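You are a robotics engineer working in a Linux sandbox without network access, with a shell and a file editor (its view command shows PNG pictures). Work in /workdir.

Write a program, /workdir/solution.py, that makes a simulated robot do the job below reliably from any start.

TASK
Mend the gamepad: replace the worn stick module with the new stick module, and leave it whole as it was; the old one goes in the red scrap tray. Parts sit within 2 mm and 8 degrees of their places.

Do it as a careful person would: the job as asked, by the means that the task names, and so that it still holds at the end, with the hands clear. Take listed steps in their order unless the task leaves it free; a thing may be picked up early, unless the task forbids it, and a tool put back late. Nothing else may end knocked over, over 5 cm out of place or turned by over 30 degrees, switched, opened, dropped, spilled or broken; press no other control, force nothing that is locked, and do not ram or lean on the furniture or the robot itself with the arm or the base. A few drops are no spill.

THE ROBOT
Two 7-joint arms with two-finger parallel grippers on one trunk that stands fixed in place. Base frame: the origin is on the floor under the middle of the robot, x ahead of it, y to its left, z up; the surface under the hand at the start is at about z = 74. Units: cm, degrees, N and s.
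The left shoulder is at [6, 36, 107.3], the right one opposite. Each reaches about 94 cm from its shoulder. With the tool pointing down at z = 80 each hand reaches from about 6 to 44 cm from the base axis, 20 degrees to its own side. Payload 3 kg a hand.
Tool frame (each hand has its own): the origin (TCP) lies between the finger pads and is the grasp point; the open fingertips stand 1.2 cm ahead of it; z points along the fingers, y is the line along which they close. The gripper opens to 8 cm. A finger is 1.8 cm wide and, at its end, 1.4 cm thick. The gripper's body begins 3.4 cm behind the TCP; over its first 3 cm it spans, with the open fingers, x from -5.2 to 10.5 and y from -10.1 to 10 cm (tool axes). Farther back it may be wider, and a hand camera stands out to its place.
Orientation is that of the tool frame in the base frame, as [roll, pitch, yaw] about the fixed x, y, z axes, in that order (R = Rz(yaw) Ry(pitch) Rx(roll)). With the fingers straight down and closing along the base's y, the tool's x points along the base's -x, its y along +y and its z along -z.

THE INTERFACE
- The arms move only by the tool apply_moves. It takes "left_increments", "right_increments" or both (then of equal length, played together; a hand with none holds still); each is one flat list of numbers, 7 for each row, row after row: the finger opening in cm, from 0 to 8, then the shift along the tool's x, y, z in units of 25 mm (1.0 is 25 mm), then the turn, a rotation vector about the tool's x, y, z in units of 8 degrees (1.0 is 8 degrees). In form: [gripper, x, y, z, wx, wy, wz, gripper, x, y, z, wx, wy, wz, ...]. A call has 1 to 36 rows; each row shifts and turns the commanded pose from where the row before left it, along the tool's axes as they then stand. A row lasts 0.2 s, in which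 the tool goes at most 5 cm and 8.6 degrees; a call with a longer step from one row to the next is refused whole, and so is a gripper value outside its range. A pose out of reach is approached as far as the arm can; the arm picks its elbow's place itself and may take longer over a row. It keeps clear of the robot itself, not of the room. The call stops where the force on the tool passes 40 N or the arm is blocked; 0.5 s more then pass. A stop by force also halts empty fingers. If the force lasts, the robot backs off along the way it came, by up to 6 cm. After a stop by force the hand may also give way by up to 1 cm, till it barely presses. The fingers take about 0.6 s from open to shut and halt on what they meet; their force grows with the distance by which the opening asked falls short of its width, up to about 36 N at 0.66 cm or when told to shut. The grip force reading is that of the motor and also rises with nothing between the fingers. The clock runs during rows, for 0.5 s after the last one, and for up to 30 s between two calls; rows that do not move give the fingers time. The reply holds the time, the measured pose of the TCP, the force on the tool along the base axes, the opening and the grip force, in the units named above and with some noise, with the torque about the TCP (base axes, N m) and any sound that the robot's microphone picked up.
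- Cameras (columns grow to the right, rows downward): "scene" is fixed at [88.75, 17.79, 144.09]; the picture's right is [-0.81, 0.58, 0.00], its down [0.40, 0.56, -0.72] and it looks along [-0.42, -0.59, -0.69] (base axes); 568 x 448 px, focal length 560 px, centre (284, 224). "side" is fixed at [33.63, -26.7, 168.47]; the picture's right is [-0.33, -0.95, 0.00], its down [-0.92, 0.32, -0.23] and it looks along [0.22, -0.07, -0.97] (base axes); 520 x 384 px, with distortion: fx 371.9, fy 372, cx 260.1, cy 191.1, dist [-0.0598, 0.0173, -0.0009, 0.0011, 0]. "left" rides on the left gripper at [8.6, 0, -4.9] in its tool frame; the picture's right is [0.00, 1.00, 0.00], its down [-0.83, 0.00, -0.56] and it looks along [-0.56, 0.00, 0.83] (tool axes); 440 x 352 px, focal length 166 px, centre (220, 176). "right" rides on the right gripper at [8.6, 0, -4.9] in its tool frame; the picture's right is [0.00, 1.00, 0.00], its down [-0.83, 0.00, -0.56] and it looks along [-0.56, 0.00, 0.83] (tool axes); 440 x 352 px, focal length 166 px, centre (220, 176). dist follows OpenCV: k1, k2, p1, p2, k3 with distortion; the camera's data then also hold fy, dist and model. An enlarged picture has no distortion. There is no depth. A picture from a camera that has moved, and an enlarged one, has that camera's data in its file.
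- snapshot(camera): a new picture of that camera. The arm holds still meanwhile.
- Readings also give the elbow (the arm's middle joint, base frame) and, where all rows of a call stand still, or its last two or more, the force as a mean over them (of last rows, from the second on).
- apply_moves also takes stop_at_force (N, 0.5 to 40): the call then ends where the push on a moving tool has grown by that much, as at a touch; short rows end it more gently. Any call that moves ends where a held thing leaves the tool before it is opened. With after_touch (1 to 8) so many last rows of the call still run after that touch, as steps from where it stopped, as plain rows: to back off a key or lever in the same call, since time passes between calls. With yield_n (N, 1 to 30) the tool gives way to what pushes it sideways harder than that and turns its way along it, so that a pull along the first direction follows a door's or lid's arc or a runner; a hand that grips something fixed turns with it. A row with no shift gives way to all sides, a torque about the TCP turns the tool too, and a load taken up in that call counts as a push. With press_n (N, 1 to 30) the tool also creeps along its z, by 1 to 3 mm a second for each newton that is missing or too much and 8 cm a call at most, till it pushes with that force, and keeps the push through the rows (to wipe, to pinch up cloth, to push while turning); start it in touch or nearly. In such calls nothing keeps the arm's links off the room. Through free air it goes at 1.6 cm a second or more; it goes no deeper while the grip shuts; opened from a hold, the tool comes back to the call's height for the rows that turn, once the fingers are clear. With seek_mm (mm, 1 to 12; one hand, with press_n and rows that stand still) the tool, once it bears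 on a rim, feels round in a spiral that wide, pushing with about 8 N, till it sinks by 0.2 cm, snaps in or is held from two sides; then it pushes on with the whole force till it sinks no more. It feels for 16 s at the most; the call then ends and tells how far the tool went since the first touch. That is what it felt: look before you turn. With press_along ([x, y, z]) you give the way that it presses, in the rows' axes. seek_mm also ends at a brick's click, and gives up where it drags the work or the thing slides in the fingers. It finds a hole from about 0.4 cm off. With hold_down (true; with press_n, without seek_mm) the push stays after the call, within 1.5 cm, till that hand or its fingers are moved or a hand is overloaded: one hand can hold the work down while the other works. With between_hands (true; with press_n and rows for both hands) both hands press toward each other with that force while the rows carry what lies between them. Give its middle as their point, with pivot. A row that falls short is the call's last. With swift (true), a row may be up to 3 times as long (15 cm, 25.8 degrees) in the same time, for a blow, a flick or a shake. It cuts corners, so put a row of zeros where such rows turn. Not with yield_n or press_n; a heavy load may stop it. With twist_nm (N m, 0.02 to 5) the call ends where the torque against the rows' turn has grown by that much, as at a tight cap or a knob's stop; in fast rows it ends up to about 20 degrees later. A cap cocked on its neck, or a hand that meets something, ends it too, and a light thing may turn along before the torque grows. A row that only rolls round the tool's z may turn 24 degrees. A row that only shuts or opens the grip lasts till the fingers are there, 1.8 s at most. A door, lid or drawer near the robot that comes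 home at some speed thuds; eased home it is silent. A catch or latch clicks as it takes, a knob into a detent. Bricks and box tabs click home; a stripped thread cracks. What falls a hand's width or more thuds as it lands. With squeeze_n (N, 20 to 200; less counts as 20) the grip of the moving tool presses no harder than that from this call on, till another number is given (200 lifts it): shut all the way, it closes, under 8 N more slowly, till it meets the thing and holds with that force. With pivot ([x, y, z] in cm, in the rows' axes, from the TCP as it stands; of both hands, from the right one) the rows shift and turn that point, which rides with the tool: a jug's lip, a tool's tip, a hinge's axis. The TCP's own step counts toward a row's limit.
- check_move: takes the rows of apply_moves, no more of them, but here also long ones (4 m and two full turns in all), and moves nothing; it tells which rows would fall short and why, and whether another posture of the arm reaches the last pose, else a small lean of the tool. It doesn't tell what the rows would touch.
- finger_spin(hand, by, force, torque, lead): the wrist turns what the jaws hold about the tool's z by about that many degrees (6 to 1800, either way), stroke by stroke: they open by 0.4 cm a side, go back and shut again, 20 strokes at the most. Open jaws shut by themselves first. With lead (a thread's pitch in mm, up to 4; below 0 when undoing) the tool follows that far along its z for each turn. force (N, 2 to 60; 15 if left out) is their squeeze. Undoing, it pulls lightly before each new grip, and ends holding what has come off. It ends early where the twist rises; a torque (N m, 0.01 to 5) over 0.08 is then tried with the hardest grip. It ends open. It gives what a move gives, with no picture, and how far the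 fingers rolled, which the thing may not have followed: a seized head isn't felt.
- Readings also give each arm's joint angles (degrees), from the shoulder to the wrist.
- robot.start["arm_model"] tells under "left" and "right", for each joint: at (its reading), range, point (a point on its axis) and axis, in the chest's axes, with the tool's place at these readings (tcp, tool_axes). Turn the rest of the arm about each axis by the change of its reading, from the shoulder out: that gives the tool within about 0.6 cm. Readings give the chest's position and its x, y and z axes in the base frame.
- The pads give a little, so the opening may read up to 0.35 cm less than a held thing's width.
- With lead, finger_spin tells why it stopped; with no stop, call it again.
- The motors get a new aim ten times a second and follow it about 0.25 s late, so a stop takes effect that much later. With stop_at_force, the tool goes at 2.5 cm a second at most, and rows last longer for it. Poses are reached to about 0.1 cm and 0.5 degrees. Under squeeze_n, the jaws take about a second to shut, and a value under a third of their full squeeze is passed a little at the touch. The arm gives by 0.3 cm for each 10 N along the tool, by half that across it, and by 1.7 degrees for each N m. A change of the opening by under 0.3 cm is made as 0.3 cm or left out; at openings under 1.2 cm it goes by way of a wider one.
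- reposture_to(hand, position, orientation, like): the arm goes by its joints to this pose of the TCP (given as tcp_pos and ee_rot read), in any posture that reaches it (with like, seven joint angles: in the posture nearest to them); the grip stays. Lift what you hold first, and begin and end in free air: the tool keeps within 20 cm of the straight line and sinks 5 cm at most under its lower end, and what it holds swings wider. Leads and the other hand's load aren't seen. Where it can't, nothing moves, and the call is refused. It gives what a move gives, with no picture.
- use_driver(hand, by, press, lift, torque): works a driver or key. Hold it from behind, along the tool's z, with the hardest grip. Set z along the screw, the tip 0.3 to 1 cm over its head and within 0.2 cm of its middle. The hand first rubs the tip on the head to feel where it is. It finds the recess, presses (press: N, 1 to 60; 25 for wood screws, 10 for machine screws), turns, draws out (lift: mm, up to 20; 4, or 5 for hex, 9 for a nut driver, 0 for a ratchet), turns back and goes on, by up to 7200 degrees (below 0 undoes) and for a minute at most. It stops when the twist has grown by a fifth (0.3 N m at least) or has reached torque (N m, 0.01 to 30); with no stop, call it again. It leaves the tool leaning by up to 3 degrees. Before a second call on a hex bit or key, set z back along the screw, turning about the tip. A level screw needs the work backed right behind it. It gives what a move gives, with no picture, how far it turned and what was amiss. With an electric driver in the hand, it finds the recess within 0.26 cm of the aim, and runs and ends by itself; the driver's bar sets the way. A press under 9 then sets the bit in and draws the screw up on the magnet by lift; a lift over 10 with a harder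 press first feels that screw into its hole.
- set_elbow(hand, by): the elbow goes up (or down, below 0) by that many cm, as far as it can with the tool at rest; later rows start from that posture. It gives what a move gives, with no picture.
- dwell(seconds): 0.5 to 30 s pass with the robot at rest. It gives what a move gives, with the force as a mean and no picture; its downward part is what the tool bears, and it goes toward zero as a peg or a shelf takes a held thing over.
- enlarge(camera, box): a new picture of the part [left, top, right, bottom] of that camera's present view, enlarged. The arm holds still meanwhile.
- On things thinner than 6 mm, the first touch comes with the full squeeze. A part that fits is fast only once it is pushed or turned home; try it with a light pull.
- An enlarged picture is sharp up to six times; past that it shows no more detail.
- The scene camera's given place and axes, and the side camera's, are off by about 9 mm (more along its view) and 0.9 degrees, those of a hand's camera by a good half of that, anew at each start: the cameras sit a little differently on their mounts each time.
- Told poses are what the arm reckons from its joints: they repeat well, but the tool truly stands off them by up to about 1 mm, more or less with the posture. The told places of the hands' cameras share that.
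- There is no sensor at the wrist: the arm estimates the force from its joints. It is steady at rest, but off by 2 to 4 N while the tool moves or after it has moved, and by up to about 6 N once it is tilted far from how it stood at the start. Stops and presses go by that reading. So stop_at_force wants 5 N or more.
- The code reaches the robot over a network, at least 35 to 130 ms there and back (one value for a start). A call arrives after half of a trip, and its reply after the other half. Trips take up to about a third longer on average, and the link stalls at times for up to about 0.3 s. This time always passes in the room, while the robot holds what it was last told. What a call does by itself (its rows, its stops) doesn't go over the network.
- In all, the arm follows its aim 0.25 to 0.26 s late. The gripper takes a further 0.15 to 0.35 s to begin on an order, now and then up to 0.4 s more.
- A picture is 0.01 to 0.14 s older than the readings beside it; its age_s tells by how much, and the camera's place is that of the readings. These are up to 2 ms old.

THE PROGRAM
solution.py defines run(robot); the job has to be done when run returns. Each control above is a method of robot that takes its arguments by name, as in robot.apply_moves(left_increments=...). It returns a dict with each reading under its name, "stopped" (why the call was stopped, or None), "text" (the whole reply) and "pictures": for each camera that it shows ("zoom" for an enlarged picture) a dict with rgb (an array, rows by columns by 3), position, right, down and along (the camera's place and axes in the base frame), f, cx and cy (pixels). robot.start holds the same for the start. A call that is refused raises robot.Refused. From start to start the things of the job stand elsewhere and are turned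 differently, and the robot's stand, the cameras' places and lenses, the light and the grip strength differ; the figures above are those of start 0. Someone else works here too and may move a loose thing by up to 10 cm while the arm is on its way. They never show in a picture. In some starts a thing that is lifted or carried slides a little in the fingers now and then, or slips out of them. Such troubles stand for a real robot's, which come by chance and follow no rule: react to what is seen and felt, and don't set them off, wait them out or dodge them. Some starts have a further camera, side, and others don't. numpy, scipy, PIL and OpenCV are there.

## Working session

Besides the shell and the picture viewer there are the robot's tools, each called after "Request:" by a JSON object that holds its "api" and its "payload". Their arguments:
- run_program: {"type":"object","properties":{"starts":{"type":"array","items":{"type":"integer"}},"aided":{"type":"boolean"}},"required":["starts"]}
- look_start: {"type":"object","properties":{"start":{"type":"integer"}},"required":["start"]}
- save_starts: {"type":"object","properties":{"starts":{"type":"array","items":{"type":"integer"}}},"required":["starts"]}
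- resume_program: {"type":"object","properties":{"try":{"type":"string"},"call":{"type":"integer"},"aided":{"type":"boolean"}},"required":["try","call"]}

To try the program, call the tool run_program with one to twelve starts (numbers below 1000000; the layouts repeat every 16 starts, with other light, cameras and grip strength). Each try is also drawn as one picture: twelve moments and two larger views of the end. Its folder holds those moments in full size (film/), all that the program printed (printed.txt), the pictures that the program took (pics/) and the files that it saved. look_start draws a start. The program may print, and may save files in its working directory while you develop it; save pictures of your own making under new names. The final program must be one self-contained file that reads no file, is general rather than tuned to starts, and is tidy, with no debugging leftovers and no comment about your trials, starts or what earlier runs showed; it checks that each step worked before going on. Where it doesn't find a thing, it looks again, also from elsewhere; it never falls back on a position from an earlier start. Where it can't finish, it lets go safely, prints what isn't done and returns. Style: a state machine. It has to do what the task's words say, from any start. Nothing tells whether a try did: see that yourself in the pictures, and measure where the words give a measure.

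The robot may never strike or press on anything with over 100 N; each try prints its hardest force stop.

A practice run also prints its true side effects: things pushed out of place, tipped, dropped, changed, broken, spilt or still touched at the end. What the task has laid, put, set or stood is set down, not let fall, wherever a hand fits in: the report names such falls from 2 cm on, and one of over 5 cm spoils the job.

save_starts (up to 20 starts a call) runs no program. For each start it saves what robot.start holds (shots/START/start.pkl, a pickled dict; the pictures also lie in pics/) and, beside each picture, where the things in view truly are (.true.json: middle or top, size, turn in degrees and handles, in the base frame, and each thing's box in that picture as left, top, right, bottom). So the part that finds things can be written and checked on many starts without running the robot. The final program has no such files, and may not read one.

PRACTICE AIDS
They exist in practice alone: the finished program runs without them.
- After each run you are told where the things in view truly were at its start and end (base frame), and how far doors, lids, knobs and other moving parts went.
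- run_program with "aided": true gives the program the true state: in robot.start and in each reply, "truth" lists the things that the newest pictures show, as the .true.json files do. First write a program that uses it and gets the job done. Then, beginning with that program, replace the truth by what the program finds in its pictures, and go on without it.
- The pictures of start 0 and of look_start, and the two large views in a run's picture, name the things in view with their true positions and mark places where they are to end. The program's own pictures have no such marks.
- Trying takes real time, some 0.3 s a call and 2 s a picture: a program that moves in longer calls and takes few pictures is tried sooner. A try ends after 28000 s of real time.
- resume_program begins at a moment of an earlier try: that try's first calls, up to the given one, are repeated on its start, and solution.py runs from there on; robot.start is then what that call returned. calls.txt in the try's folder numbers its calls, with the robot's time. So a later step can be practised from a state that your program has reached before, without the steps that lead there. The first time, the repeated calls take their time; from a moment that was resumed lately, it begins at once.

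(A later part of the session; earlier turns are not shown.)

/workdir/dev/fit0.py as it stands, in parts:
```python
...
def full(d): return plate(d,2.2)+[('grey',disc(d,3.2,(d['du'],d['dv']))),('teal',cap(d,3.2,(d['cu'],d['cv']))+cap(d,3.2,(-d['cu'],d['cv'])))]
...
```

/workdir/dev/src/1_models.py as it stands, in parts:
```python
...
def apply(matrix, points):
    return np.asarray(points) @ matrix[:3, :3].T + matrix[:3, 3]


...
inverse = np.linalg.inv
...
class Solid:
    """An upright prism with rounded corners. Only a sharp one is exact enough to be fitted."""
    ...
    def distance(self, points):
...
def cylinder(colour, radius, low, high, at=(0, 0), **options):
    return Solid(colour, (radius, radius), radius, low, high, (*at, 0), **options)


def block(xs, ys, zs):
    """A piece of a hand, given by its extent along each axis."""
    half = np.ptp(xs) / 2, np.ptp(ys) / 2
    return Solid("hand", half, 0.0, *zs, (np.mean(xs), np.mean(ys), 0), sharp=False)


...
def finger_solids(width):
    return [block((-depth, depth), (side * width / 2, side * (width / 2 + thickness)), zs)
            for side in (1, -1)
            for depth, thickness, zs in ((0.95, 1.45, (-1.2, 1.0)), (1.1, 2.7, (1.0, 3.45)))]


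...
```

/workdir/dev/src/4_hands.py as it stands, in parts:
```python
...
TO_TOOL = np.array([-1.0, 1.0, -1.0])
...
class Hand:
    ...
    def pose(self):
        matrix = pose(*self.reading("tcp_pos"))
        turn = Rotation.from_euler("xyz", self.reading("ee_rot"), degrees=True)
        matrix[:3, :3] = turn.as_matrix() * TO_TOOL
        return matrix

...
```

```bash
cd /workdir; sed -n '/^def run/,$p' runs/005_start0/solution.py | cut -c1-220; cut -c1-200 runs/005_start0/printed.txt | head -40;  sed -n '/^def run/,$p' runs/006_start0/solution.py | cut -c1-220; ls runs/005_start0/pics runs/006_start0/pics | head -60
```

```text
def run(robot):
    A=Arm(robot,'right'); L=Arm(robot,'left'); A.grip=7.4
    yaw=-105; U=np.array([np.cos(np.radians(yaw)),np.sin(np.radians(yaw)),0]); V=np.array([-U[1],U[0],0]); Z=np.array([0,0,1.])
    r=robot.snapshot(camera='scene'); tr(r)
    O=np.array([t for t in r['truth'] if t['name']=='faceplate'][0]['centre']); O[2]=0
    A.go(O+Z*90+U*2,down(75))
    H=O-5.9*U-5.0*V
    RL=down(yaw,18)
    show(L.go(H+Z*88-U*3,RL,grip=0),'left')
    zoom(robot,L,H+Z*76,8,'left')
    show(L.go(H+Z*78.5),'left')
    r=L.go(H+Z*76.0,step=0.3,stop_at_force=6); show(r,'left'); print(r['text'])
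    r=L.go(still=6,press_n=15,hold_down=True); show(r,'left'); print(r['text'])
    tr(robot.snapshot(camera='scene'))
    c=O+U*0
    rows=A.rows(c+Z*77.6,down(75),7.4,1.5)
    print(robot.check_move(right_increments=[float(v) for row in rows for v in row])['text'])
    S(A.go(c+Z*77.6,step=1.5,still=1))
    robot.snapshot(camera='scene'); robot.snapshot(camera='side')
    S(A.go(grip=0,still=3,squeeze_n=36))
    for dz in (0.1,0.2,0.3,0.4,0.5,0.6,0.8,1.0,1.5):
        r=A.go(c+Z*(77.6+dz),step=0.1,still=3); S(r); show(r,'left')
        tr(robot.snapshot(camera='scene'),('shell','plate'))
     T gamepad shell [48.7, -26.0, 75.9] -105.0 0 [74.0, 77.8]
     T stick module [60.9, -18.2, 76.0] -112.0 0 [74.6, 77.4]
     T stick module [49.2, -28.1, 76.8] -105.0 0 [75.4, 78.2]
     T faceplate [50.6, -26.5, 76.8] -105.0 0 [76.2, 77.5]
     T thumb cap [40.9, -44.0, 74.9] -104.0 0 [74.0, 75.7]
     T thumb cap [42.0, -40.0, 74.9] -104.0 0 [74.0, 75.7]
     T direction disc [40.0, -48.0, 74.4] -104.0 0 [74.0, 74.9]
     T worn stick module [50.2, -24.5, 76.8] -105.0 0 [75.4, 78.2]
 66.1 [48.09, -16.5, 88.02] [179.8, 18.1, 74.9] F [-0.3, -0.1, -1.2] w 0.0 17.9 None []
 67.5 [47.31, -19.51, 78.53] [179.9, 18.0, 75.0] F [0.3, 0.5, 0.6] w 0.0 17.5 None []
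 69.3 [47.29, -19.49, 77.51] [179.9, 18.0, 75.0] F [0.9, 0.1, 1.8] w 0.0 17.4 stopped in row 6 (left hand): the force on the tool changed by as much as was asked; the commanded pose now lies on the ro
clock: 69.3
left_tcp_pos: [47.29, -19.49, 77.51]
left_ee_rot: [179.9, 18.0, 75.0]
left_force: [0.9, 0.1, 1.8]
left_ft_torque: [0.04, 0.26, -0.03]
left_width: 0.0
left_finger_force: 17.4
left_joint angles: [30.1, 49.3, 23.1, 100.0, -4.3, 24.0, -57.0]
left_elbow: [29.39, 18.7, 122.1]
right_tcp_pos: [50.01, -28.45, 90.02]
right_ee_rot: [-180.0, 0.3, -104.6]
right_force: [-0.6, -0.3, -2.1]
right_ft_torque: [-0.05, -0.12, 0.09]
right_width: 7.41
right_finger_force: 0.1
right_joint angles: [0.5, 0.3, 9.2, 147.6, 0.4, 32.0, -66.1]
right_elbow: [14.29, -34.61, 138.91]
left joints allow a turn about the tool's z of: [180.0, -200.0]
chest position: [-0.01, 0.0, 107.31]
chest axes: [[1.0, 0.0, 0.0], [0.0, 1.0, 0.0], [0.0, 0.0, 1.0]]
stopped in row 6 (left hand): the force on the tool changed by as much as was asked; the commanded pose now lies on the row's line, as far along as the tool got
 71.2 [47.35, -19.55, 77.51] [179.6, 17.9, 75.0] F [-3.2, 6.1, 14.1] w 0.0 17.6 None []
clock: 71.2
left_tcp_pos: [47.35, -19.55, 77.51]
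left_ee_rot: [179.6, 17.9, 75.0]
left_force: [-3.2, 6.1, 14.1]
left_mean force: [-2.96, 5.94, 13.23]
left_still pressing with: 15
left_ft_torque: [0.17, 0.17, 0.06]
def run(robot):
    A=Arm(robot,'right'); L=Arm(robot,'left'); A.grip=0; L.grip=0
    yaw=-105; U=np.array([np.cos(np.radians(yaw)),np.sin(np.radians(yaw)),0]); V=np.array([-U[1],U[0],0]); Z=np.array([0,0,1.])
    O=np.array([50.53,-26.55,0])
    A.go(O+Z*83,down(75),step=1)
    # underside
    L.go(L.p+Z*6-U*6)
    A.go(O+Z*90+U*3)
    A.go(O+Z*95+U*3,Rot.from_rotvec(np.radians(-45)*V*-1).as_matrix()@down(75))
    robot.snapshot(camera='left')
    r=robot.snapshot(camera='scene'); tr(r)
    zoom(robot,L,A.p,7,'left')
    A.go(O+Z*90+U*3,down(75))
    zoom(robot,L,O+Z*76,6,'left')
    dest=np.array([54,-44,0.])
    A.go(dest+Z*82); A.go(dest+Z*76.5,step=1.5)
    S(A.go(dest+Z*74.8,step=0.2,stop_at_force=5),'set')
    S(A.go(grip=7.4,still=3))
    A.go(dest+Z*84); tr(zoom(robot,A,dest+Z*75,8))
    L.go(L.p+Z*10-U*10)
    A.go(O+Z*84-U*3,grip=8); zoom(robot,A,O+Z*76,7);zoom(robot,A,O+Z*77-0.9*V,3.5)
    tr(robot.enlarge(camera='scene',box=[265,225,385,320]))
    A.go(O+Z*84+V*3,down(-15)); zoom(robot,A,O+Z*76,6);zoom(robot,A,O+Z*77-0.9*V,3)
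    c=O-1.9*U-0.9*V
    A.go(c+Z*84,down(75),grip=4)
    S(A.go(c+Z*77.6,step=1.5,still=1))
    zoom(robot,A,c+Z*77,2.5)
    S(A.go(grip=0,still=3,squeeze_n=30))
    zoom(robot,A,c+Z*77,2.5)
    for dz in (0.1,0.2,0.3,0.5,0.8,1.5):
        r=A.go(c+Z*(77.6+dz),step=0.1,still=3); S(r)
        tr(robot.snapshot(camera='scene'),('shell','worn'))
runs/005_start0/pics:
051_scene.json
051_scene.png
055_zoom.json
055_zoom.png
060_scene.json
060_scene.png
063_scene.json
063_scene.png
064_side.json
064_side.png
067_scene.json
067_scene.png
069_scene.json
069_scene.png
071_scene.json
071_scene.png
073_scene.json
073_scene.png
075_scene.json
075_scene.png
077_scene.json
077_scene.png
079_scene.json
079_scene.png
081_scene.json
081_scene.png
083_scene.json
083_scene.png

runs/006_start0/pics:
088_scene.json
088_scene.png
094_left.json
094_left.png
095_scene.json
095_scene.png
```

```bash
cd /workdir; cat > dev/t5.py <<'E'
import glob
src=''.join(open(f).read() for f in sorted(glob.glob('dev/src/[0-9]*.py'))); exec(src)
np.set_printoptions(precision=1,suppress=True,linewidth=200)
def surf(s,step=0.6):
    ring=s.points[:32]; loc=apply(inverse(s.frame),ring)[:,:2]; pts=[]
    for a,b in zip(loc,np.roll(loc,-1,0)):
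        n=int(np.linalg.norm(b-a)/step)+1; pts+=[a+(b-a)*k/n for k in range(n)]
    pts=np.array(pts); zs=np.linspace(s.low,s.high,int((s.high-s.low)/step)+2)
    P=[np.c_[pts,np.full(len(pts),z)] for z in zs]+[np.c_[pts*f,np.full(len(pts),z)] for z in (s.low,s.high) for f in (.3,.6,.8)]
    return apply(s.frame,np.vstack(P))
def model(w):
    return [Solid('h',(2.3,10.3),0.8,3.45,10.3),cylinder('h',3.2,7,11),cylinder('h',4.5,10.3,16),Solid('h',(3,10),2.5,10.5,16),cylinder('h',5,16,29),
      block((2.3, 5.2), (-1.7, 1.7), (4.5, 8.4)),block((-11.2, -2.3), (-1.5, 1.5), (4.5, 8.2))]+finger_solids(w)
LP=np.vstack([surf(s) for s in model(0)])
def dist(L,R,w):
    P=apply(inverse(R)@L,LP); return min(s.distance(P).min() for s in model(w))
def H(p,r):
    T=pose(*p); T[:3,:3]=Rotation.from_euler('xyz',r,degrees=True).as_matrix()*TO_TOOL; return T
if __name__=='__main__':
  L=H([46.54,-20.45,77.51],[179.9,20.2,112.0]); R=H([50.09,-25.25,83.48],[179.5,0.1,-103.1]); print('collision case',dist(L,R,3.5))
  parts=dict(capL=(-1.9,-.9,5.0,1.8),disc=(-4.8,.6,4.58,2.3),plate=(.5,0,3.6,5.4),plate3=(3,0,3.6,5.4),mod=(-1.9,-.9,3.55,1.9))
  for al in (0,15,25,35,50,65):
    for lean in (20,28):
      L=pose(-6.1,-5.9,3.5,al)@pose(.4,0,0,lean=lean)
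      out=''
      for n,(u,v,z,w) in parts.items():
        out+=' '+n+' '+'/'.join('%.1f'%min(dist(L,pose(u,v,z+h,180+a,l),w) for h in (0,1.5)) for a,l in (((0,0),(0,12),(0,20),(-25,0),(25,0),(25,20)) if n in('capL','disc') else ((0,0),(0,12),(0,20))))
      print(al,lean,out)
E
python dev/t5.py
```

```text
collision case -0.8
0 20  capL -0.8/-0.8/-0.3/-1.8/-0.8/0.1 disc -1.9/-0.8/-0.8/-2.5/-1.9/-0.8 plate 0.2/1.4/1.9 plate3 2.5/2.8/3.2 mod -0.8/-0.8/-0.4
0 28  capL -0.8/0.0/0.6/-0.8/-0.5/0.4 disc -0.8/-0.8/-0.8/-2.5/-0.8/-0.8 plate 0.8/2.1/2.5 plate3 2.7/3.3/3.8 mod -0.8/0.0/0.6
15 20  capL -0.8/-0.8/-0.6/-2.0/-0.4/0.0 disc -2.0/-0.8/-0.8/-2.5/-0.8/-0.7 plate 0.2/1.1/1.6 plate3 1.7/2.4/3.0 mod -0.8/-0.8/-0.6
15 28  capL -0.8/-0.3/0.3/-0.8/0.0/0.1 disc -0.8/-0.8/-0.8/-2.5/-0.8/0.1 plate 1.1/1.8/2.1 plate3 2.4/3.2/3.9 mod -0.8/-0.3/0.3
25 20  capL -0.8/-0.8/-0.7/-2.2/-0.1/0.0 disc -2.1/-0.8/-0.8/-2.5/-0.8/-0.4 plate 0.2/1.0/1.2 plate3 1.6/2.5/3.3 mod -0.8/-0.8/-0.7
25 28  capL -0.8/-0.4/0.2/-0.9/0.0/0.2 disc -0.8/-0.8/-0.8/-2.5/-0.8/0.2 plate 1.0/1.6/2.0 plate3 2.5/3.4/4.1 mod -0.8/-0.4/0.2
35 20  capL -0.8/-0.8/-0.6/-2.3/-0.4/0.0 disc -2.2/-0.8/-0.8/-2.5/-0.8/-0.7 plate -0.1/0.6/1.0 plate3 1.9/2.6/3.1 mod -0.8/-0.8/-0.8
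35 28  capL -0.8/-0.4/-0.1/-1.1/0.0/0.4 disc -1.0/-0.8/-0.8/-2.2/-0.8/0.1 plate 0.5/1.2/1.6 plate3 2.6/3.2/3.6 mod -0.8/-0.7/-0.4
50 20  capL -0.9/-0.8/-0.8/-2.5/-0.5/0.0 disc -2.5/-0.9/-0.8/-2.5/-0.8/-0.8 plate -0.8/-0.7/-0.4 plate3 -0.0/0.5/0.8 mod -1.2/-0.8/-0.8
50 28  capL -0.8/-0.8/-0.8/-1.4/0.0/0.5 disc -1.1/-0.8/-0.8/-2.0/-0.8/-0.0 plate -0.6/-0.4/-0.1 plate3 0.5/1.0/1.4 mod -0.8/-0.8/-0.8
65 20  capL -1.7/-1.0/-0.8/-2.5/-0.8/-0.8 disc -2.5/-1.2/-0.8/-2.5/-0.8/-0.8 plate -0.8/-0.8/-0.8 plate3 -0.8/-0.8/-0.8 mod -2.0/-1.4/-0.9
65 28  capL -0.8/-0.8/-0.8/-1.7/-0.8/-0.4 disc -1.4/-0.8/-0.8/-1.6/-0.8/-0.4 plate -0.8/-0.8/-0.8 plate3 -0.8/-0.8/-0.7 mod -0.8/-0.8/-0.8
```

```bash
cd /workdir; ls runs; for r in runs/003_start0 runs/004_start0; do echo "== $r"; sed -n '/^def run/,$p' $r/solution.py | cut -c1-200; cut -c1-170 $r/printed.txt | grep -v "^left_\|^right_\|^chest" | head -60; done
```

```text
002_start0
003_start0
004_start0
005_start0
006_start0
007_start0
008_start0
009_start0
010_start0
011_start0
012_start0
013_start0
014_start0
015_start0
016_start0
017_start0
018_start0
020_start16
020_start17
020_start18
020_start19
020_start20
020_start21
020_start22
020_start23
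020_start24
020_start25
020_start26
020_start27
021_start0
022_start0
023_start0
024_start0
025_start0
026_start0
027_start0
028_start0
== runs/003_start0
def run(robot):
    A=Arm(robot,'right')
    print(type(robot.start['truth']))
    R=down(76)
    c=np.array([49.13,-28.72,0])
    r=A.go(c+[0,0,86],R,grip=4); show(r)
    r=A.go(c+[0,0,79.0],R,step=1.5,still=2); show(r)
    r=zoom(robot,A,c+[0,0,78],3)
    r=A.go(grip=0,still=3,squeeze_n=30); show(r); print(first(r))
    r=zoom(robot,A,c+[0,0,78],3)
    for dz in (0.2,0.4,0.6,0.9,1.2,2):
        r=A.go(c+[0,0,79.0+dz],still=3); show(r); print(first(r))
        r=robot.enlarge(camera='scene',box=[265,225,385,320]); tr(r)
<class 'list'>
 2.8 [49.07, -28.64, 85.9] [180.0, -0.3, -103.9] F [-0.8, -0.8, -0.9] w 4.0 0.2 None []
 4.7 [49.09, -28.71, 79.02] [-180.0, -0.2, -104.1] F [0.3, -0.3, 1.2] w 4.0 0.1 None []
 6.9 [49.1, -28.73, 79.03] [-179.9, -0.2, -104.1] F [0.3, 0.5, 1.4] w 1.77 28.9 None []
[]
 8.3 [49.11, -28.69, 79.24] [-179.9, -0.2, -104.1] F [-0.2, 1.7, -0.2] w 1.77 29.5 None []
['heard: pop']
     T gamepad shell [48.5, -26.6, 75.9] -104.0 0 [74.0, 77.8]
     T stick module [60.9, -18.2, 76.0] -112.0 0 [74.6, 77.4]
     T faceplate [50.4, -27.1, 76.8] -104.0 0 [76.2, 77.5]
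     T thumb cap [50.0, -25.0, 78.1] -104.0 0 [77.2, 78.9]
     T thumb cap [49.1, -28.7, 78.3] -104.0 0 [77.4, 79.1]
     T direction disc [52.1, -22.6, 77.7] -104.0 0 [77.2, 78.1]
 9.7 [49.12, -28.7, 79.4] [-179.9, -0.2, -104.1] F [0.0, 1.8, 0.0] w 1.77 29.0 None []
[]
     T gamepad shell [48.5, -26.6, 75.9] -104.0 0 [74.0, 77.8]
     T stick module [60.9, -18.2, 76.0] -112.0 0 [74.6, 77.4]
     T stick module [49.1, -28.7, 76.8] -104.0 0 [75.4, 78.2]
     T faceplate [50.4, -27.1, 76.8] -104.0 0 [76.2, 77.5]
     T thumb cap [50.0, -25.0, 78.1] -104.0 0 [77.2, 78.9]
     T thumb cap [49.1, -28.7, 78.5] -104.0 0 [77.6, 79.3]
     T direction disc [52.1, -22.6, 77.7] -104.0 0 [77.2, 78.1]
 11.2 [49.12, -28.7, 79.61] [-179.9, -0.2, -104.1] F [-1.0, 1.5, -0.2] w 1.77 28.9 None []
[]
     T gamepad shell [48.5, -26.6, 75.9] -104.0 0 [74.0, 77.8]
     T stick module [60.9, -18.2, 76.0] -112.0 0 [74.6, 77.4]
     T stick module [49.1, -28.7, 76.8] -104.0 0 [75.4, 78.2]
     T faceplate [50.4, -27.1, 76.8] -104.0 0 [76.2, 77.5]
     T thumb cap [50.0, -25.0, 78.1] -104.0 0 [77.2, 78.9]
     T thumb cap [49.1, -28.7, 78.7] -104.0 0 [77.8, 79.5]
     T direction disc [52.1, -22.6, 77.7] -104.0 0 [77.2, 78.1]
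 12.6 [49.11, -28.71, 79.89] [-179.9, -0.2, -104.1] F [-1.4, 0.8, -0.6] w 1.77 29.7 None []
[]
     T gamepad shell [48.5, -26.6, 75.9] -104.0 0 [74.0, 77.8]
     T stick module [60.9, -18.2, 76.0] -112.0 0 [74.6, 77.4]
     T stick module [49.1, -28.7, 76.8] -104.0 0 [75.4, 78.2]
     T faceplate [50.4, -27.1, 76.8] -104.0 0 [76.2, 77.5]
     T thumb cap [50.0, -25.0, 78.1] -104.0 0 [77.2, 78.9]
     T thumb cap [49.1, -28.7, 78.9] -104.0 0 [78.1, 79.8]
     T direction disc [52.1, -22.6, 77.7] -104.0 0 [77.2, 78.1]
 14.0 [49.09, -28.7, 80.17] [-179.9, -0.2, -104.1] F [-1.0, 0.9, -0.1] w 1.77 29.6 None []
[]
     T gamepad shell [48.5, -26.6, 75.9] -104.0 0 [74.0, 77.8]
     T stick module [60.9, -18.2, 76.0] -112.0 0 [74.6, 77.4]
     T stick module [49.1, -28.7, 76.8] -104.0 0 [75.4, 78.2]
     T faceplate [50.4, -27.1, 76.8] -104.0 0 [76.2, 77.5]
     T thumb cap [50.0, -25.0, 78.1] -104.0 0 [77.2, 78.9]
     T thumb cap [49.1, -28.7, 79.2] -104.0 0 [78.4, 80.1]
     T direction disc [52.1, -22.6, 77.7] -104.0 0 [77.2, 78.1]
 15.4 [49.1, -28.72, 80.93] [-179.9, -0.2, -104.1] F [-1.3, 1.2, 0.1] w 1.77 29.2 None []
[]
     T gamepad shell [48.5, -26.6, 75.9] -104.0 0 [74.0, 77.8]
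     T stick module [60.9, -18.2, 76.0] -112.0 0 [74.6, 77.4]
     T stick module [49.1, -28.7, 76.8] -104.0 0 [75.4, 78.2]
     T faceplate [50.4, -27.1, 76.8] -104.0 0 [76.2, 77.5]
     T thumb cap [50.0, -25.0, 78.1] -104.0 0 [77.2, 78.9]
     T thumb cap [49.1, -28.7, 80.0] -104.0 0 [79.1, 80.9]
     T direction disc [52.1, -22.6, 77.7] -104.0 0 [77.2, 78.1]
== runs/004_start0
def run(robot):
    A=Arm(robot,'right')
    yaw=-104; U=np.array([np.cos(np.radians(yaw)),np.sin(np.radians(yaw)),0]); V=np.array([-U[1],U[0],0]); Z=np.array([0,0,1.])
    O=np.array([50.46,-27.08,0])
    R=down(76)
    def move(c,z,dest,zd,open_,tag):
        A.go(c+Z*84,R,grip=open_)
        S(A.go(c+Z*z,step=1.5,still=1),tag)
        S(A.go(grip=0,still=3,squeeze_n=30))
        S(A.go(c+Z*(z+0.3),step=0.1,still=2))
        S(A.go(c+Z*(z+2.5),step=0.5,still=2))
        A.go(c+Z*84); tr(zoom(robot,A,A.p,4))
        A.go(dest+Z*84); A.go(dest+Z*(zd+1),step=1.5)
        S(A.go(dest+Z*(zd-0.6),step=0.2,stop_at_force=5),'set')
        S(A.go(grip=open_,still=3))
        A.go(dest+Z*84)
    move(O+1.9*U-0.9*V,79.0,np.array([42,-40,0.]),75.8,4,'capR')
    move(O-1.9*U-0.9*V,79.0,np.array([41,-44,0.]),75.8,4,'capL')
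    move(O-4.8*U+0.6*V,78.6,np.array([40,-48,0.]),75.4,4.4,'disc')
    A.go(O+Z*84); zoom(robot,A,O+Z*77,7)
    move(O,77.6,np.array([54,-44,0.]),75.4,7.4,'plate')
    A.go(O+Z*84); zoom(robot,A,O+Z*77,7);zoom(robot,A,O+Z*77-0.9*V,3.5)
    tr(robot.enlarge(camera='scene',box=[265,225,385,320]))
    tr(robot.snapshot(camera='scene'))
    A.go(O+Z*84+V*0,down(-14)); zoom(robot,A,O+Z*77,6);zoom(robot,A,O+Z*77-0.9*V,3)
capR 4.3 [49.13, -28.69, 78.99] [179.9, 0.2, -104.0] F [0.3, -0.2, 0.2] w 4.0 0.1 None []
 6.5 [49.13, -28.7, 79.0] [179.9, 0.1, -104.0] F [0.7, -0.4, 0.8] w 1.77 29.0 None []
 8.0 [49.12, -28.66, 79.35] [-179.9, 0.1, -104.0] F [1.3, 0.3, -0.7] w 1.77 29.5 None []
      >> ['heard: pop']
 10.0 [49.08, -28.71, 81.51] [-179.9, 0.1, -104.0] F [1.9, -0.1, -0.1] w 1.77 29.9 None []
     T gamepad shell [48.5, -26.6, 75.9] -104.0 0 [74.0, 77.8]
     T stick module [60.9, -18.2, 76.0] -112.0 0 [74.6, 77.4]
     T stick module [49.1, -28.7, 76.8] -104.0 0 [75.4, 78.2]
     T faceplate [50.4, -27.1, 76.8] -104.0 0 [76.2, 77.5]
     T thumb cap [50.0, -25.0, 78.1] -104.0 0 [77.2, 78.9]
     T thumb cap [49.1, -28.7, 83.1] -104.0 0 [82.2, 83.9]
     T direction disc [52.2, -22.6, 77.7] -104.0 0 [77.2, 78.1]
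set 16.0 [42.01, -40.0, 75.8] [-179.9, 0.1, -103.9] F [-0.7, 1.8, 1.2] w 1.77 29.6 stopped in row 7 (right hand): the force on the tool changed by as much as was asked; t
      >> ["stopped in row 7 (right hand): the force on the tool changed by as much as was asked; the commanded pose now lies on the row's line, as far along as the tool g
 18.0 [42.01, -40.0, 75.8] [-179.9, 0.1, -103.9] F [-0.8, 1.7, 1.1] w 3.96 0.1 None []
capL 22.4 [50.01, -25.02, 78.97] [180.0, -0.1, -104.1] F [0.7, 0.4, 0.9] w 3.96 0.1 None []
 25.0 [50.03, -25.02, 78.98] [179.8, -0.1, -104.1] F [1.0, 0.3, 0.8] w 1.77 29.8 None []
 26.6 [50.01, -25.02, 79.22] [179.9, -0.1, -104.1] F [0.7, 0.7, 0.4] w 1.77 30.0 None []
      >> ['heard: pop']
 28.5 [50.03, -25.03, 81.45] [179.9, -0.1, -104.1] F [-0.4, 0.0, -0.7] w 1.77 29.7 None []
     T gamepad shell [48.5, -26.6, 75.9] -104.0 0 [74.0, 77.8]
     T stick module [60.9, -18.2, 76.0] -112.0 0 [74.6, 77.4]
     T faceplate [50.4, -27.1, 76.8] -104.0 0 [76.2, 77.5]
     T thumb cap [50.0, -25.1, 83.0] -104.0 0 [82.1, 83.9]
     T thumb cap [42.0, -40.0, 74.9] -104.0 0 [74.0, 75.7]
     T direction disc [52.1, -22.6, 77.7] -104.0 0 [77.2, 78.1]
     T worn stick module [50.0, -25.0, 76.8] -104.0 0 [75.4, 78.2]
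set 35.1 [40.93, -44.0, 75.78] [179.9, -0.1, -104.1] F [-0.9, -0.5, 2.0] w 1.77 29.5 stopped in row 8 (right hand): the force on the tool changed by as much as was asked;
      >> ["stopped in row 8 (right hand): the force on the tool changed by as much as was asked; the commanded pose now lies on the row's line, as far along as the tool g
 36.7 [40.94, -44.0, 75.78] [179.9, -0.1, -104.1] F [-0.8, -0.5, 2.0] w 3.96 0.1 None []
disc 41.8 [52.25, -22.66, 78.5] [179.9, -0.1, -104.1] F [-0.2, 1.8, 1.1] w 4.37 0.0 None []
 43.9 [52.23, -22.65, 78.5] [179.9, -0.1, -104.1] F [-0.1, 1.9, 1.0] w 2.3 28.4 None []
 45.5 [52.19, -22.66, 78.82] [179.9, 0.0, -104.1] F [0.9, 2.2, -1.7] w 2.3 28.7 None []
 47.4 [52.24, -22.62, 81.12] [179.9, -0.1, -104.1] F [1.8, 0.9, 0.0] w 2.3 28.0 None []
      >> ['heard: pop']
     T gamepad shell [48.7, -26.0, 75.9] -105.0 0 [74.0, 77.8]
     T stick module [60.9, -18.2, 76.0] -112.0 0 [74.6, 77.4]
     T faceplate [50.6, -26.5, 76.8] -105.0 0 [76.2, 77.5]
     T thumb cap [40.9, -44.0, 74.9] -104.0 0 [74.0, 75.7]
     T thumb cap [42.0, -40.0, 74.9] -104.0 0 [74.0, 75.7]
     T direction disc [52.2, -22.6, 83.1] -104.0 10 [82.4, 83.7]
set 54.3 [40.03, -48.0, 75.53] [179.9, -0.1, -104.1] F [-0.7, 1.2, 2.1] w 2.3 28.1 stopped in row 6 (right hand): the force on the tool changed by as much as was asked; t
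      >> ["stopped in row 6 (right hand): the force on the tool changed by as much as was asked; the commanded pose now lies on the row's line, as far along as the tool g
 56.0 [40.03, -48.0, 75.53] [179.9, -0.1, -104.1] F [-0.7, 1.2, 2.0] w 4.42 0.0 None []
plate 62.8 [50.39, -27.1, 77.62] [179.8, -0.2, -104.0] F [-1.4, -0.7, -1.2] w 7.41 0.1 None []
 64.9 [50.39, -27.11, 77.63] [-180.0, 0.3, -104.1] F [-0.8, -0.6, -0.5] w 5.36 28.2 None []
 66.5 [50.39, -27.16, 77.89] [-180.0, 0.2, -104.1] F [-0.3, 0.1, -3.9] w 5.36 29.1 None []
 68.5 [50.38, -27.19, 80.12] [-180.0, 0.3, -104.1] F [-0.7, -1.2, -3.2] w 5.36 29.1 None []
     T gamepad shell [48.6, -26.1, 82.3] -105.0 0 [80.4, 84.2]
     T stick module [60.9, -18.2, 76.0] -112.0 0 [74.6, 77.4]
     T stick module [49.1, -28.2, 83.2] -105.0 0 [81.8, 84.6]
     T faceplate [50.5, -26.6, 83.2] -105.0 0 [82.6, 83.9]
     T thumb cap [40.9, -44.0, 74.9] -104.0 0 [74.0, 75.7]
     T thumb cap [42.0, -40.0, 74.9] -104.0 0 [74.0, 75.7]
     T direction disc [40.0, -48.0, 74.4] -104.0 0 [74.0, 74.9]
     T worn stick module [50.1, -24.5, 83.2] -105.0 0 [81.8, 84.6]
set 73.9 [53.97, -44.11, 77.52] [-179.8, 0.1, -104.0] F [-1.0, 0.1, 3.6] w 5.36 28.8 stopped in row 2 (right hand): the force on the tool changed by as much as was asked;
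      >> ["stopped in row 2 (right hand): the force on the tool changed by as much as was asked; the commanded pose now lies on the row's line, as far along as the tool g
 75.5 [54.03, -44.03, 77.47] [-179.8, 0.1, -104.0] F [-0.8, -0.2, 1.8] w 7.36 0.0 None []
     T gamepad shell [52.2, -43.0, 75.9] -105.0 0 [74.0, 77.8]
```

```bash
cd /workdir; cut -c1-170 runs/006_start0/printed.txt | tail -32;  sed -n '/^def run/,$p' runs/007_start0/solution.py | cut -c1-200; cut -c1-170 runs/007_start0/printed.txt | head -50
```

```text
     T gamepad shell [48.7, -26.2, 75.9] -105.0 0 [74.0, 77.8]
     T stick module [60.9, -18.2, 76.0] -112.0 0 [74.6, 77.4]
     T stick module [49.2, -28.3, 76.8] -105.0 0 [75.4, 78.2]
     T faceplate [49.9, -28.9, 94.2] -105.0 24 [90.8, 97.7]
     T thumb cap [40.9, -44.0, 74.9] -104.0 0 [74.0, 75.7]
     T thumb cap [42.0, -40.0, 74.9] -104.0 0 [74.0, 75.7]
     T direction disc [40.0, -48.0, 74.4] -104.0 0 [74.0, 74.9]
     T worn stick module [50.2, -24.6, 76.8] -105.0 0 [75.4, 78.2]
Traceback (most recent call last):
  File "solution.py", line 65, in run
    zoom(robot,L,A.p,7,'left')
    ~~~~^^^^^^^^^^^^^^^^^^^^^^
  File "solution.py", line 50, in zoom
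    return robot.enlarge(camera=side,box=[max(0,u-h*1.25),max(0,v-h),min(440,u+h*1.25),min(352,v+h)])
           ~~~~~~~~~~~~~^^^^^^^^^^^^^^^^^^^^^^^^^^^^^^^^^^^^^^^^^^^^^^^^^^^^^^^^^^^^^^^^^^^^^^^^^^^^^
Refused: 379.3894598695106 is not a number from 0 to 352
def run(robot):
    A=Arm(robot,'right'); L=Arm(robot,'left'); A.grip=0; L.grip=0
    yaw=-105; U=np.array([np.cos(np.radians(yaw)),np.sin(np.radians(yaw)),0]); V=np.array([-U[1],U[0],0]); Z=np.array([0,0,1.])
    O=np.array([50.53,-26.55,0])
    A.go(O+Z*83,down(75),step=1)
    L.go(L.p+Z*3-U*1)
    L.go(L.p+Z*17-U*22)
    A.go(O+Z*92)
    S(A.go(O+Z*100+V*5,Rot.from_rotvec(np.radians(80)*U).as_matrix()@down(75)))
    r=robot.snapshot(camera='scene'); tr(r)
    p=r['pictures']['scene']; d=A.pos-p['position']; u=p['cx']+p['f']*(d@p['right'])/(d@p['along']); v=p['cy']+p['f']*(d@p['down'])/(d@p['along'])
    robot.enlarge(camera='scene',box=[u-75,max(0,v-60),u+75,v+60])
    A.go(O+Z*90+U*3,down(75))
    dest=np.array([54,-44,0.])
    A.go(dest+Z*82); A.go(dest+Z*76.5,step=1.5)
    S(A.go(dest+Z*74.8,step=0.2,stop_at_force=5),'set')
    S(A.go(grip=7.4,still=3))
    A.go(dest+Z*84); tr(zoom(robot,A,dest+Z*75,8))
    A.go(O+Z*84-U*3,grip=8); zoom(robot,A,O+Z*76,7);zoom(robot,A,O+Z*77-0.9*V,3.5)
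    tr(robot.enlarge(camera='scene',box=[265,225,385,320]))
    A.go(O+Z*84+V*3,down(-15)); zoom(robot,A,O+Z*76,6);zoom(robot,A,O+Z*77-0.9*V,3)
    c=O-1.9*U-0.9*V
    A.go(c+Z*84,down(75),grip=4)
    S(A.go(c+Z*77.6,step=1.5,still=1))
    zoom(robot,A,c+Z*77,2.5)
    S(A.go(grip=0,still=3,squeeze_n=30))
    zoom(robot,A,c+Z*77,2.5)
    for dz in (0.1,0.2,0.3,0.5,0.8,1.5):
        r=A.go(c+Z*(77.6+dz),step=0.1,still=3); S(r)
        tr(robot.snapshot(camera='scene'),('shell','worn'))
 99.7 [55.42, -27.81, 99.88] [-99.9, 0.1, -105.0] F [-1.0, 2.7, -2.1] w 5.36 35.8 None []
     T gamepad shell [48.7, -26.2, 75.9] -105.0 0 [74.0, 77.8]
     T stick module [60.9, -18.2, 76.0] -112.0 0 [74.6, 77.4]
     T stick module [49.2, -28.3, 76.8] -105.0 0 [75.4, 78.2]
     T faceplate [56.2, -28.1, 99.7] -126.0 83 [96.6, 102.9]
     T thumb cap [40.9, -44.0, 74.9] -104.0 0 [74.0, 75.7]
     T thumb cap [42.0, -40.0, 74.9] -104.0 0 [74.0, 75.7]
     T worn stick module [50.2, -24.6, 76.8] -105.0 0 [75.4, 78.2]
set 108.0 [54.11, -44.05, 75.55] [-179.7, 0.3, -104.7] F [0.2, 1.4, -0.9] w 5.36 36.5 stopped in row 8 (right hand): the force on the tool changed by as much as was asked
      >> ["stopped in row 8 (right hand): the force on the tool changed by as much as was asked; the commanded pose now lies on the row's line, as far along as the tool g
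 109.8 [54.06, -44.0, 75.53] [-179.9, -0.1, -104.8] F [0.4, 0.8, -0.9] w 7.45 0.1 None []
     T gamepad shell [48.7, -26.2, 75.9] -105.0 0 [74.0, 77.8]
     T stick module [60.9, -18.2, 76.0] -112.0 0 [74.6, 77.4]
     T stick module [49.2, -28.3, 76.8] -105.0 0 [75.4, 78.2]
     T faceplate [54.1, -44.1, 74.6] -105.0 0 [74.0, 75.3]
     T thumb cap [40.9, -44.0, 74.9] -104.0 0 [74.0, 75.7]
     T thumb cap [42.0, -40.0, 74.9] -104.0 0 [74.0, 75.7]
     T worn stick module [50.2, -24.6, 76.8] -105.0 0 [75.4, 78.2]
     T gamepad shell [48.7, -26.2, 75.9] -105.0 0 [74.0, 77.8]
     T stick module [60.9, -18.2, 76.0] -112.0 0 [74.6, 77.4]
     T stick module [49.2, -28.3, 76.8] -105.0 0 [75.4, 78.2]
     T faceplate [54.1, -44.1, 74.6] -105.0 0 [74.0, 75.3]
     T thumb cap [40.9, -44.0, 74.9] -104.0 0 [74.0, 75.7]
     T thumb cap [42.0, -40.0, 74.9] -104.0 0 [74.0, 75.7]
     T worn stick module [50.2, -24.6, 76.8] -105.0 0 [75.4, 78.2]
 121.3 [50.23, -24.45, 77.47] [179.8, -0.7, -105.2] F [-2.2, -1.8, 1.2] w 4.0 0.0 None []
 123.5 [50.21, -24.44, 77.47] [179.8, -0.7, -105.2] F [-2.9, -0.7, -0.1] w 1.89 27.7 None []
      >> ['heard: pop']
 124.9 [50.22, -24.45, 77.6] [179.8, -0.7, -105.3] F [-2.6, -1.0, 1.4] w 1.89 27.7 None []
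     T gamepad shell [48.6, -26.2, 75.9] -105.0 0 [74.0, 77.8]
     T worn stick module [50.1, -24.6, 76.9] -105.0 0 [75.5, 78.3]
 126.5 [50.21, -24.45, 77.69] [179.8, -0.7, -105.3] F [-1.9, -0.8, -0.8] w 1.89 27.4 None []
     T gamepad shell [48.6, -26.2, 75.9] -105.0 0 [74.0, 77.8]
     T worn stick module [50.1, -24.6, 77.0] -105.0 0 [75.6, 78.4]
 127.9 [50.22, -24.46, 77.81] [179.8, -0.7, -105.3] F [-1.6, -0.6, -0.4] w 1.89 27.3 None []
     T gamepad shell [48.6, -26.2, 75.9] -105.0 0 [74.0, 77.8]
     T worn stick module [50.1, -24.6, 77.1] -105.0 0 [75.7, 78.5]
 129.7 [50.19, -24.43, 78.02] [179.8, -0.7, -105.3] F [-1.4, -0.7, -0.5] w 1.89 27.9 None []
     T gamepad shell [48.6, -26.2, 75.9] -105.0 0 [74.0, 77.8]
     T worn stick module [50.1, -24.6, 77.3] -105.0 0 [75.9, 78.7]
 131.5 [50.2, -24.44, 78.25] [179.8, -0.7, -105.3] F [-1.3, -0.6, -1.3] w 1.89 27.4 None []
     T gamepad shell [48.6, -26.2, 75.9] -105.0 0 [74.0, 77.8]
     T worn stick module [50.1, -24.6, 77.6] -105.0 0 [76.2, 79.0]
 134.3 [50.23, -24.42, 79.01] [179.8, -0.7, -105.2] F [-2.1, 0.1, -1.2] w 1.89 28.0 None []
     T gamepad shell [48.6, -26.2, 75.9] -105.0 0 [74.0, 77.8]
     T worn stick module [50.1, -24.6, 78.3] -105.0 0 [76.9, 79.7]
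```

```bash
cd /workdir; cut -c1-150 runs/005_start0/printed.txt | grep -v "^left_\|^right_\|^chest" | tail -75 | grep -v "T face" | head -60; grep -c pop runs/0[01]*/printed.txt; for r in runs/016_start0 runs/018_start0; do sed -n '/^def run/,$p' $r/solution.py | cut -c1-200; grep -n -B2 pop $r/printed.txt | cut -c1-160; done
```

```text
     T gamepad shell [48.7, -26.0, 75.9] -105.0 0 [74.0, 77.8]
     T stick module [60.9, -18.2, 76.0] -112.0 0 [74.6, 77.4]
     T stick module [49.2, -28.1, 76.8] -105.0 0 [75.4, 78.2]
     T thumb cap [40.9, -44.0, 74.9] -104.0 0 [74.0, 75.7]
     T thumb cap [42.0, -40.0, 74.9] -104.0 0 [74.0, 75.7]
     T direction disc [40.0, -48.0, 74.4] -104.0 0 [74.0, 74.9]
     T worn stick module [50.2, -24.5, 76.8] -105.0 0 [75.4, 78.2]
 66.1 [48.09, -16.5, 88.02] [179.8, 18.1, 74.9] F [-0.3, -0.1, -1.2] w 0.0 17.9 None []
 67.5 [47.31, -19.51, 78.53] [179.9, 18.0, 75.0] F [0.3, 0.5, 0.6] w 0.0 17.5 None []
 69.3 [47.29, -19.49, 77.51] [179.9, 18.0, 75.0] F [0.9, 0.1, 1.8] w 0.0 17.4 stopped in row 6 (left hand): the force on the tool changed by as much a
clock: 69.3
left joints allow a turn about the tool's z of: [180.0, -200.0]
stopped in row 6 (left hand): the force on the tool changed by as much as was asked; the commanded pose now lies on the row's line, as far along as th
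 71.2 [47.35, -19.55, 77.51] [179.6, 17.9, 75.0] F [-3.2, 6.1, 14.1] w 0.0 17.6 None []
clock: 71.2
left joints allow a turn about the tool's z of: [180.0, -210.0]
     T gamepad shell [48.7, -26.1, 75.9] -105.0 0 [74.0, 77.8]
     T stick module [60.9, -18.2, 76.0] -112.0 0 [74.6, 77.4]
     T stick module [49.3, -28.2, 76.8] -105.0 0 [75.4, 78.2]
     T thumb cap [40.9, -44.0, 74.9] -104.0 0 [74.0, 75.7]
     T thumb cap [42.0, -40.0, 74.9] -104.0 0 [74.0, 75.7]
     T direction disc [40.0, -48.0, 74.4] -104.0 0 [74.0, 74.9]
     T worn stick module [50.3, -24.5, 76.8] -105.0 0 [75.4, 78.2]
every row is in reach
 73.9 [50.56, -26.48, 77.63] [-180.0, 0.3, -104.6] F [0.3, 0.2, 1.3] w 7.41 0.0 None []
 75.9 [50.58, -26.53, 77.68] [-179.7, 0.4, -104.8] F [2.5, -2.6, 1.5] w 5.36 35.5 None []
      >> ['heard: pop']
 77.3 [50.55, -26.52, 77.68] [-179.7, 0.3, -104.8] F [3.4, -2.6, 0.5] w 5.36 36.0 None []
 77.3 [47.34, -19.57, 77.51] [179.6, 17.9, 75.0] F [-3.8, 6.5, 14.9] w 0.0 17.6 None []
     T gamepad shell [48.7, -26.1, 75.9] -105.0 0 [74.0, 77.8]
 78.9 [50.58, -26.53, 77.85] [-179.6, 0.3, -104.8] F [4.0, -2.0, -0.4] w 5.36 36.7 None []
 78.9 [47.34, -19.57, 77.51] [179.6, 17.9, 75.0] F [-3.7, 6.5, 14.8] w 0.0 17.5 None []
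     T gamepad shell [48.6, -26.1, 75.9] -105.0 0 [74.0, 77.8]
 80.3 [50.56, -26.54, 77.93] [-179.7, 0.3, -104.8] F [4.6, -2.2, -2.7] w 5.36 35.8 None []
 80.3 [47.34, -19.58, 77.51] [179.6, 17.9, 75.0] F [-3.8, 6.5, 15.0] w 0.0 17.4 None []
     T gamepad shell [48.6, -26.1, 75.9] -105.0 0 [74.0, 77.8]
 81.9 [50.52, -26.53, 78.01] [-179.7, 0.2, -105.1] F [4.2, -1.4, -3.0] w 5.36 36.0 None []
 81.9 [47.34, -19.58, 77.51] [179.6, 17.9, 75.0] F [-3.8, 6.4, 15.0] w 0.0 17.4 None []
     T gamepad shell [48.6, -26.1, 75.9] -105.0 0 [74.0, 77.8]
 83.3 [50.55, -26.5, 78.1] [-179.8, 0.1, -105.2] F [4.1, -2.9, -2.9] w 5.36 36.4 None []
 83.3 [47.34, -19.58, 77.51] [179.6, 17.9, 75.0] F [-3.8, 6.6, 15.0] w 0.0 17.2 None []
     T gamepad shell [48.6, -26.1, 75.9] -105.0 0 [74.0, 77.8]
 84.8 [50.55, -26.52, 78.2] [-179.8, 0.2, -105.0] F [2.4, -1.4, -2.1] w 5.36 35.5 None []
 84.8 [47.34, -19.58, 77.51] [179.6, 17.9, 75.0] F [-3.7, 6.5, 14.7] w 0.0 17.2 None []
     T gamepad shell [48.6, -26.1, 75.9] -105.0 0 [74.0, 77.8]
 86.6 [50.56, -26.5, 78.43] [-179.7, 0.3, -105.0] F [1.9, -1.3, -1.7] w 5.36 36.0 None []
 86.6 [47.34, -19.58, 77.51] [179.6, 17.9, 75.0] F [-3.7, 6.6, 14.8] w 0.0 18.0 None []
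     T gamepad shell [48.6, -26.1, 75.9] -105.0 0 [74.0, 77.8]
 88.4 [50.57, -26.51, 78.66] [-180.0, 0.3, -104.8] F [1.8, -1.7, -0.4] w 5.36 36.3 None []
 88.4 [47.34, -19.58, 77.51] [179.6, 17.9, 75.0] F [-3.8, 6.6, 14.8] w 0.0 16.9 None []
     T gamepad shell [48.6, -26.1, 75.9] -105.0 0 [74.0, 77.8]
 90.6 [50.48, -26.46, 79.19] [180.0, 0.4, -104.7] F [1.4, 0.0, 1.5] w 5.36 35.7 None []
 90.6 [47.34, -19.58, 77.51] [179.6, 17.9, 75.0] F [-3.6, 6.5, 14.6] w 0.0 17.6 None []
     T gamepad shell [48.6, -26.1, 75.9] -105.0 0 [74.0, 77.8]
runs/002_start0/printed.txt:0
runs/003_start0/printed.txt:1
runs/004_start0/printed.txt:3
runs/005_start0/printed.txt:1
runs/006_start0/printed.txt:0
runs/007_start0/printed.txt:1
runs/008_start0/printed.txt:0
runs/009_start0/printed.txt:0
runs/010_start0/printed.txt:0
runs/011_start0/printed.txt:0
runs/012_start0/printed.txt:0
runs/013_start0/printed.txt:0
runs/014_start0/printed.txt:0
runs/015_start0/printed.txt:0
runs/016_start0/printed.txt:0
runs/017_start0/printed.txt:0
runs/018_start0/printed.txt:0
def run(robot):
    A=Arm(robot,'right'); L=Arm(robot,'left'); A.grip=0; L.grip=0
    L.go(L.p+[0,1,3]); L.go(L.p+[0,8,8])
    tol3(robot,A,77.78,79.7,[(0,0),(0.07,0),(0,-0.07),(-0.1,0.1),(0.15,0),(0,-0.2),(-0.25,0),(0.2,0.2)],'plate')
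def run(robot):
    A=Arm(robot,'right'); L=Arm(robot,'left')
    O=np.array([50.57,-26.65,76.4]); U=np.array([-0.259,-0.966,0]); V=np.array([0.966,-0.259,0])
    A.go(A.p+[0,0,3])
    for yaw in (-14,30,76,120):
        view(robot,A,O,8,'open',yaw,17,8.6)
        view(robot,A,O,5,'open',yaw,13,2)
    view(robot,A,O,4.5,'open',-14,8.5,13,0,10)
    view(robot,A,O-V*2,9,'open',-14,20,0,0,-25)
    P=np.array([54.1,-44.1,75])
    for yaw,h,b in ((-14,15,2),(-14,14,9),(20,14,5)):
        view(robot,A,P,7.5,'plate',yaw,h,b)
    for yaw,h,b,ln in ((-14,12,2,0),(-14,10,9,0),(20,11,5,0),(-14,6.5,12,10)):
        view(robot,A,[42,-40,75],2.5,'cap',yaw,h,b,0,ln)
    for yaw,h,b in ((0,12,2),(0,10,9)):
        view(robot,A,[40,-48,74.5],2.5,'disc',yaw,h,b)
    dump('v_open.pkl')
```

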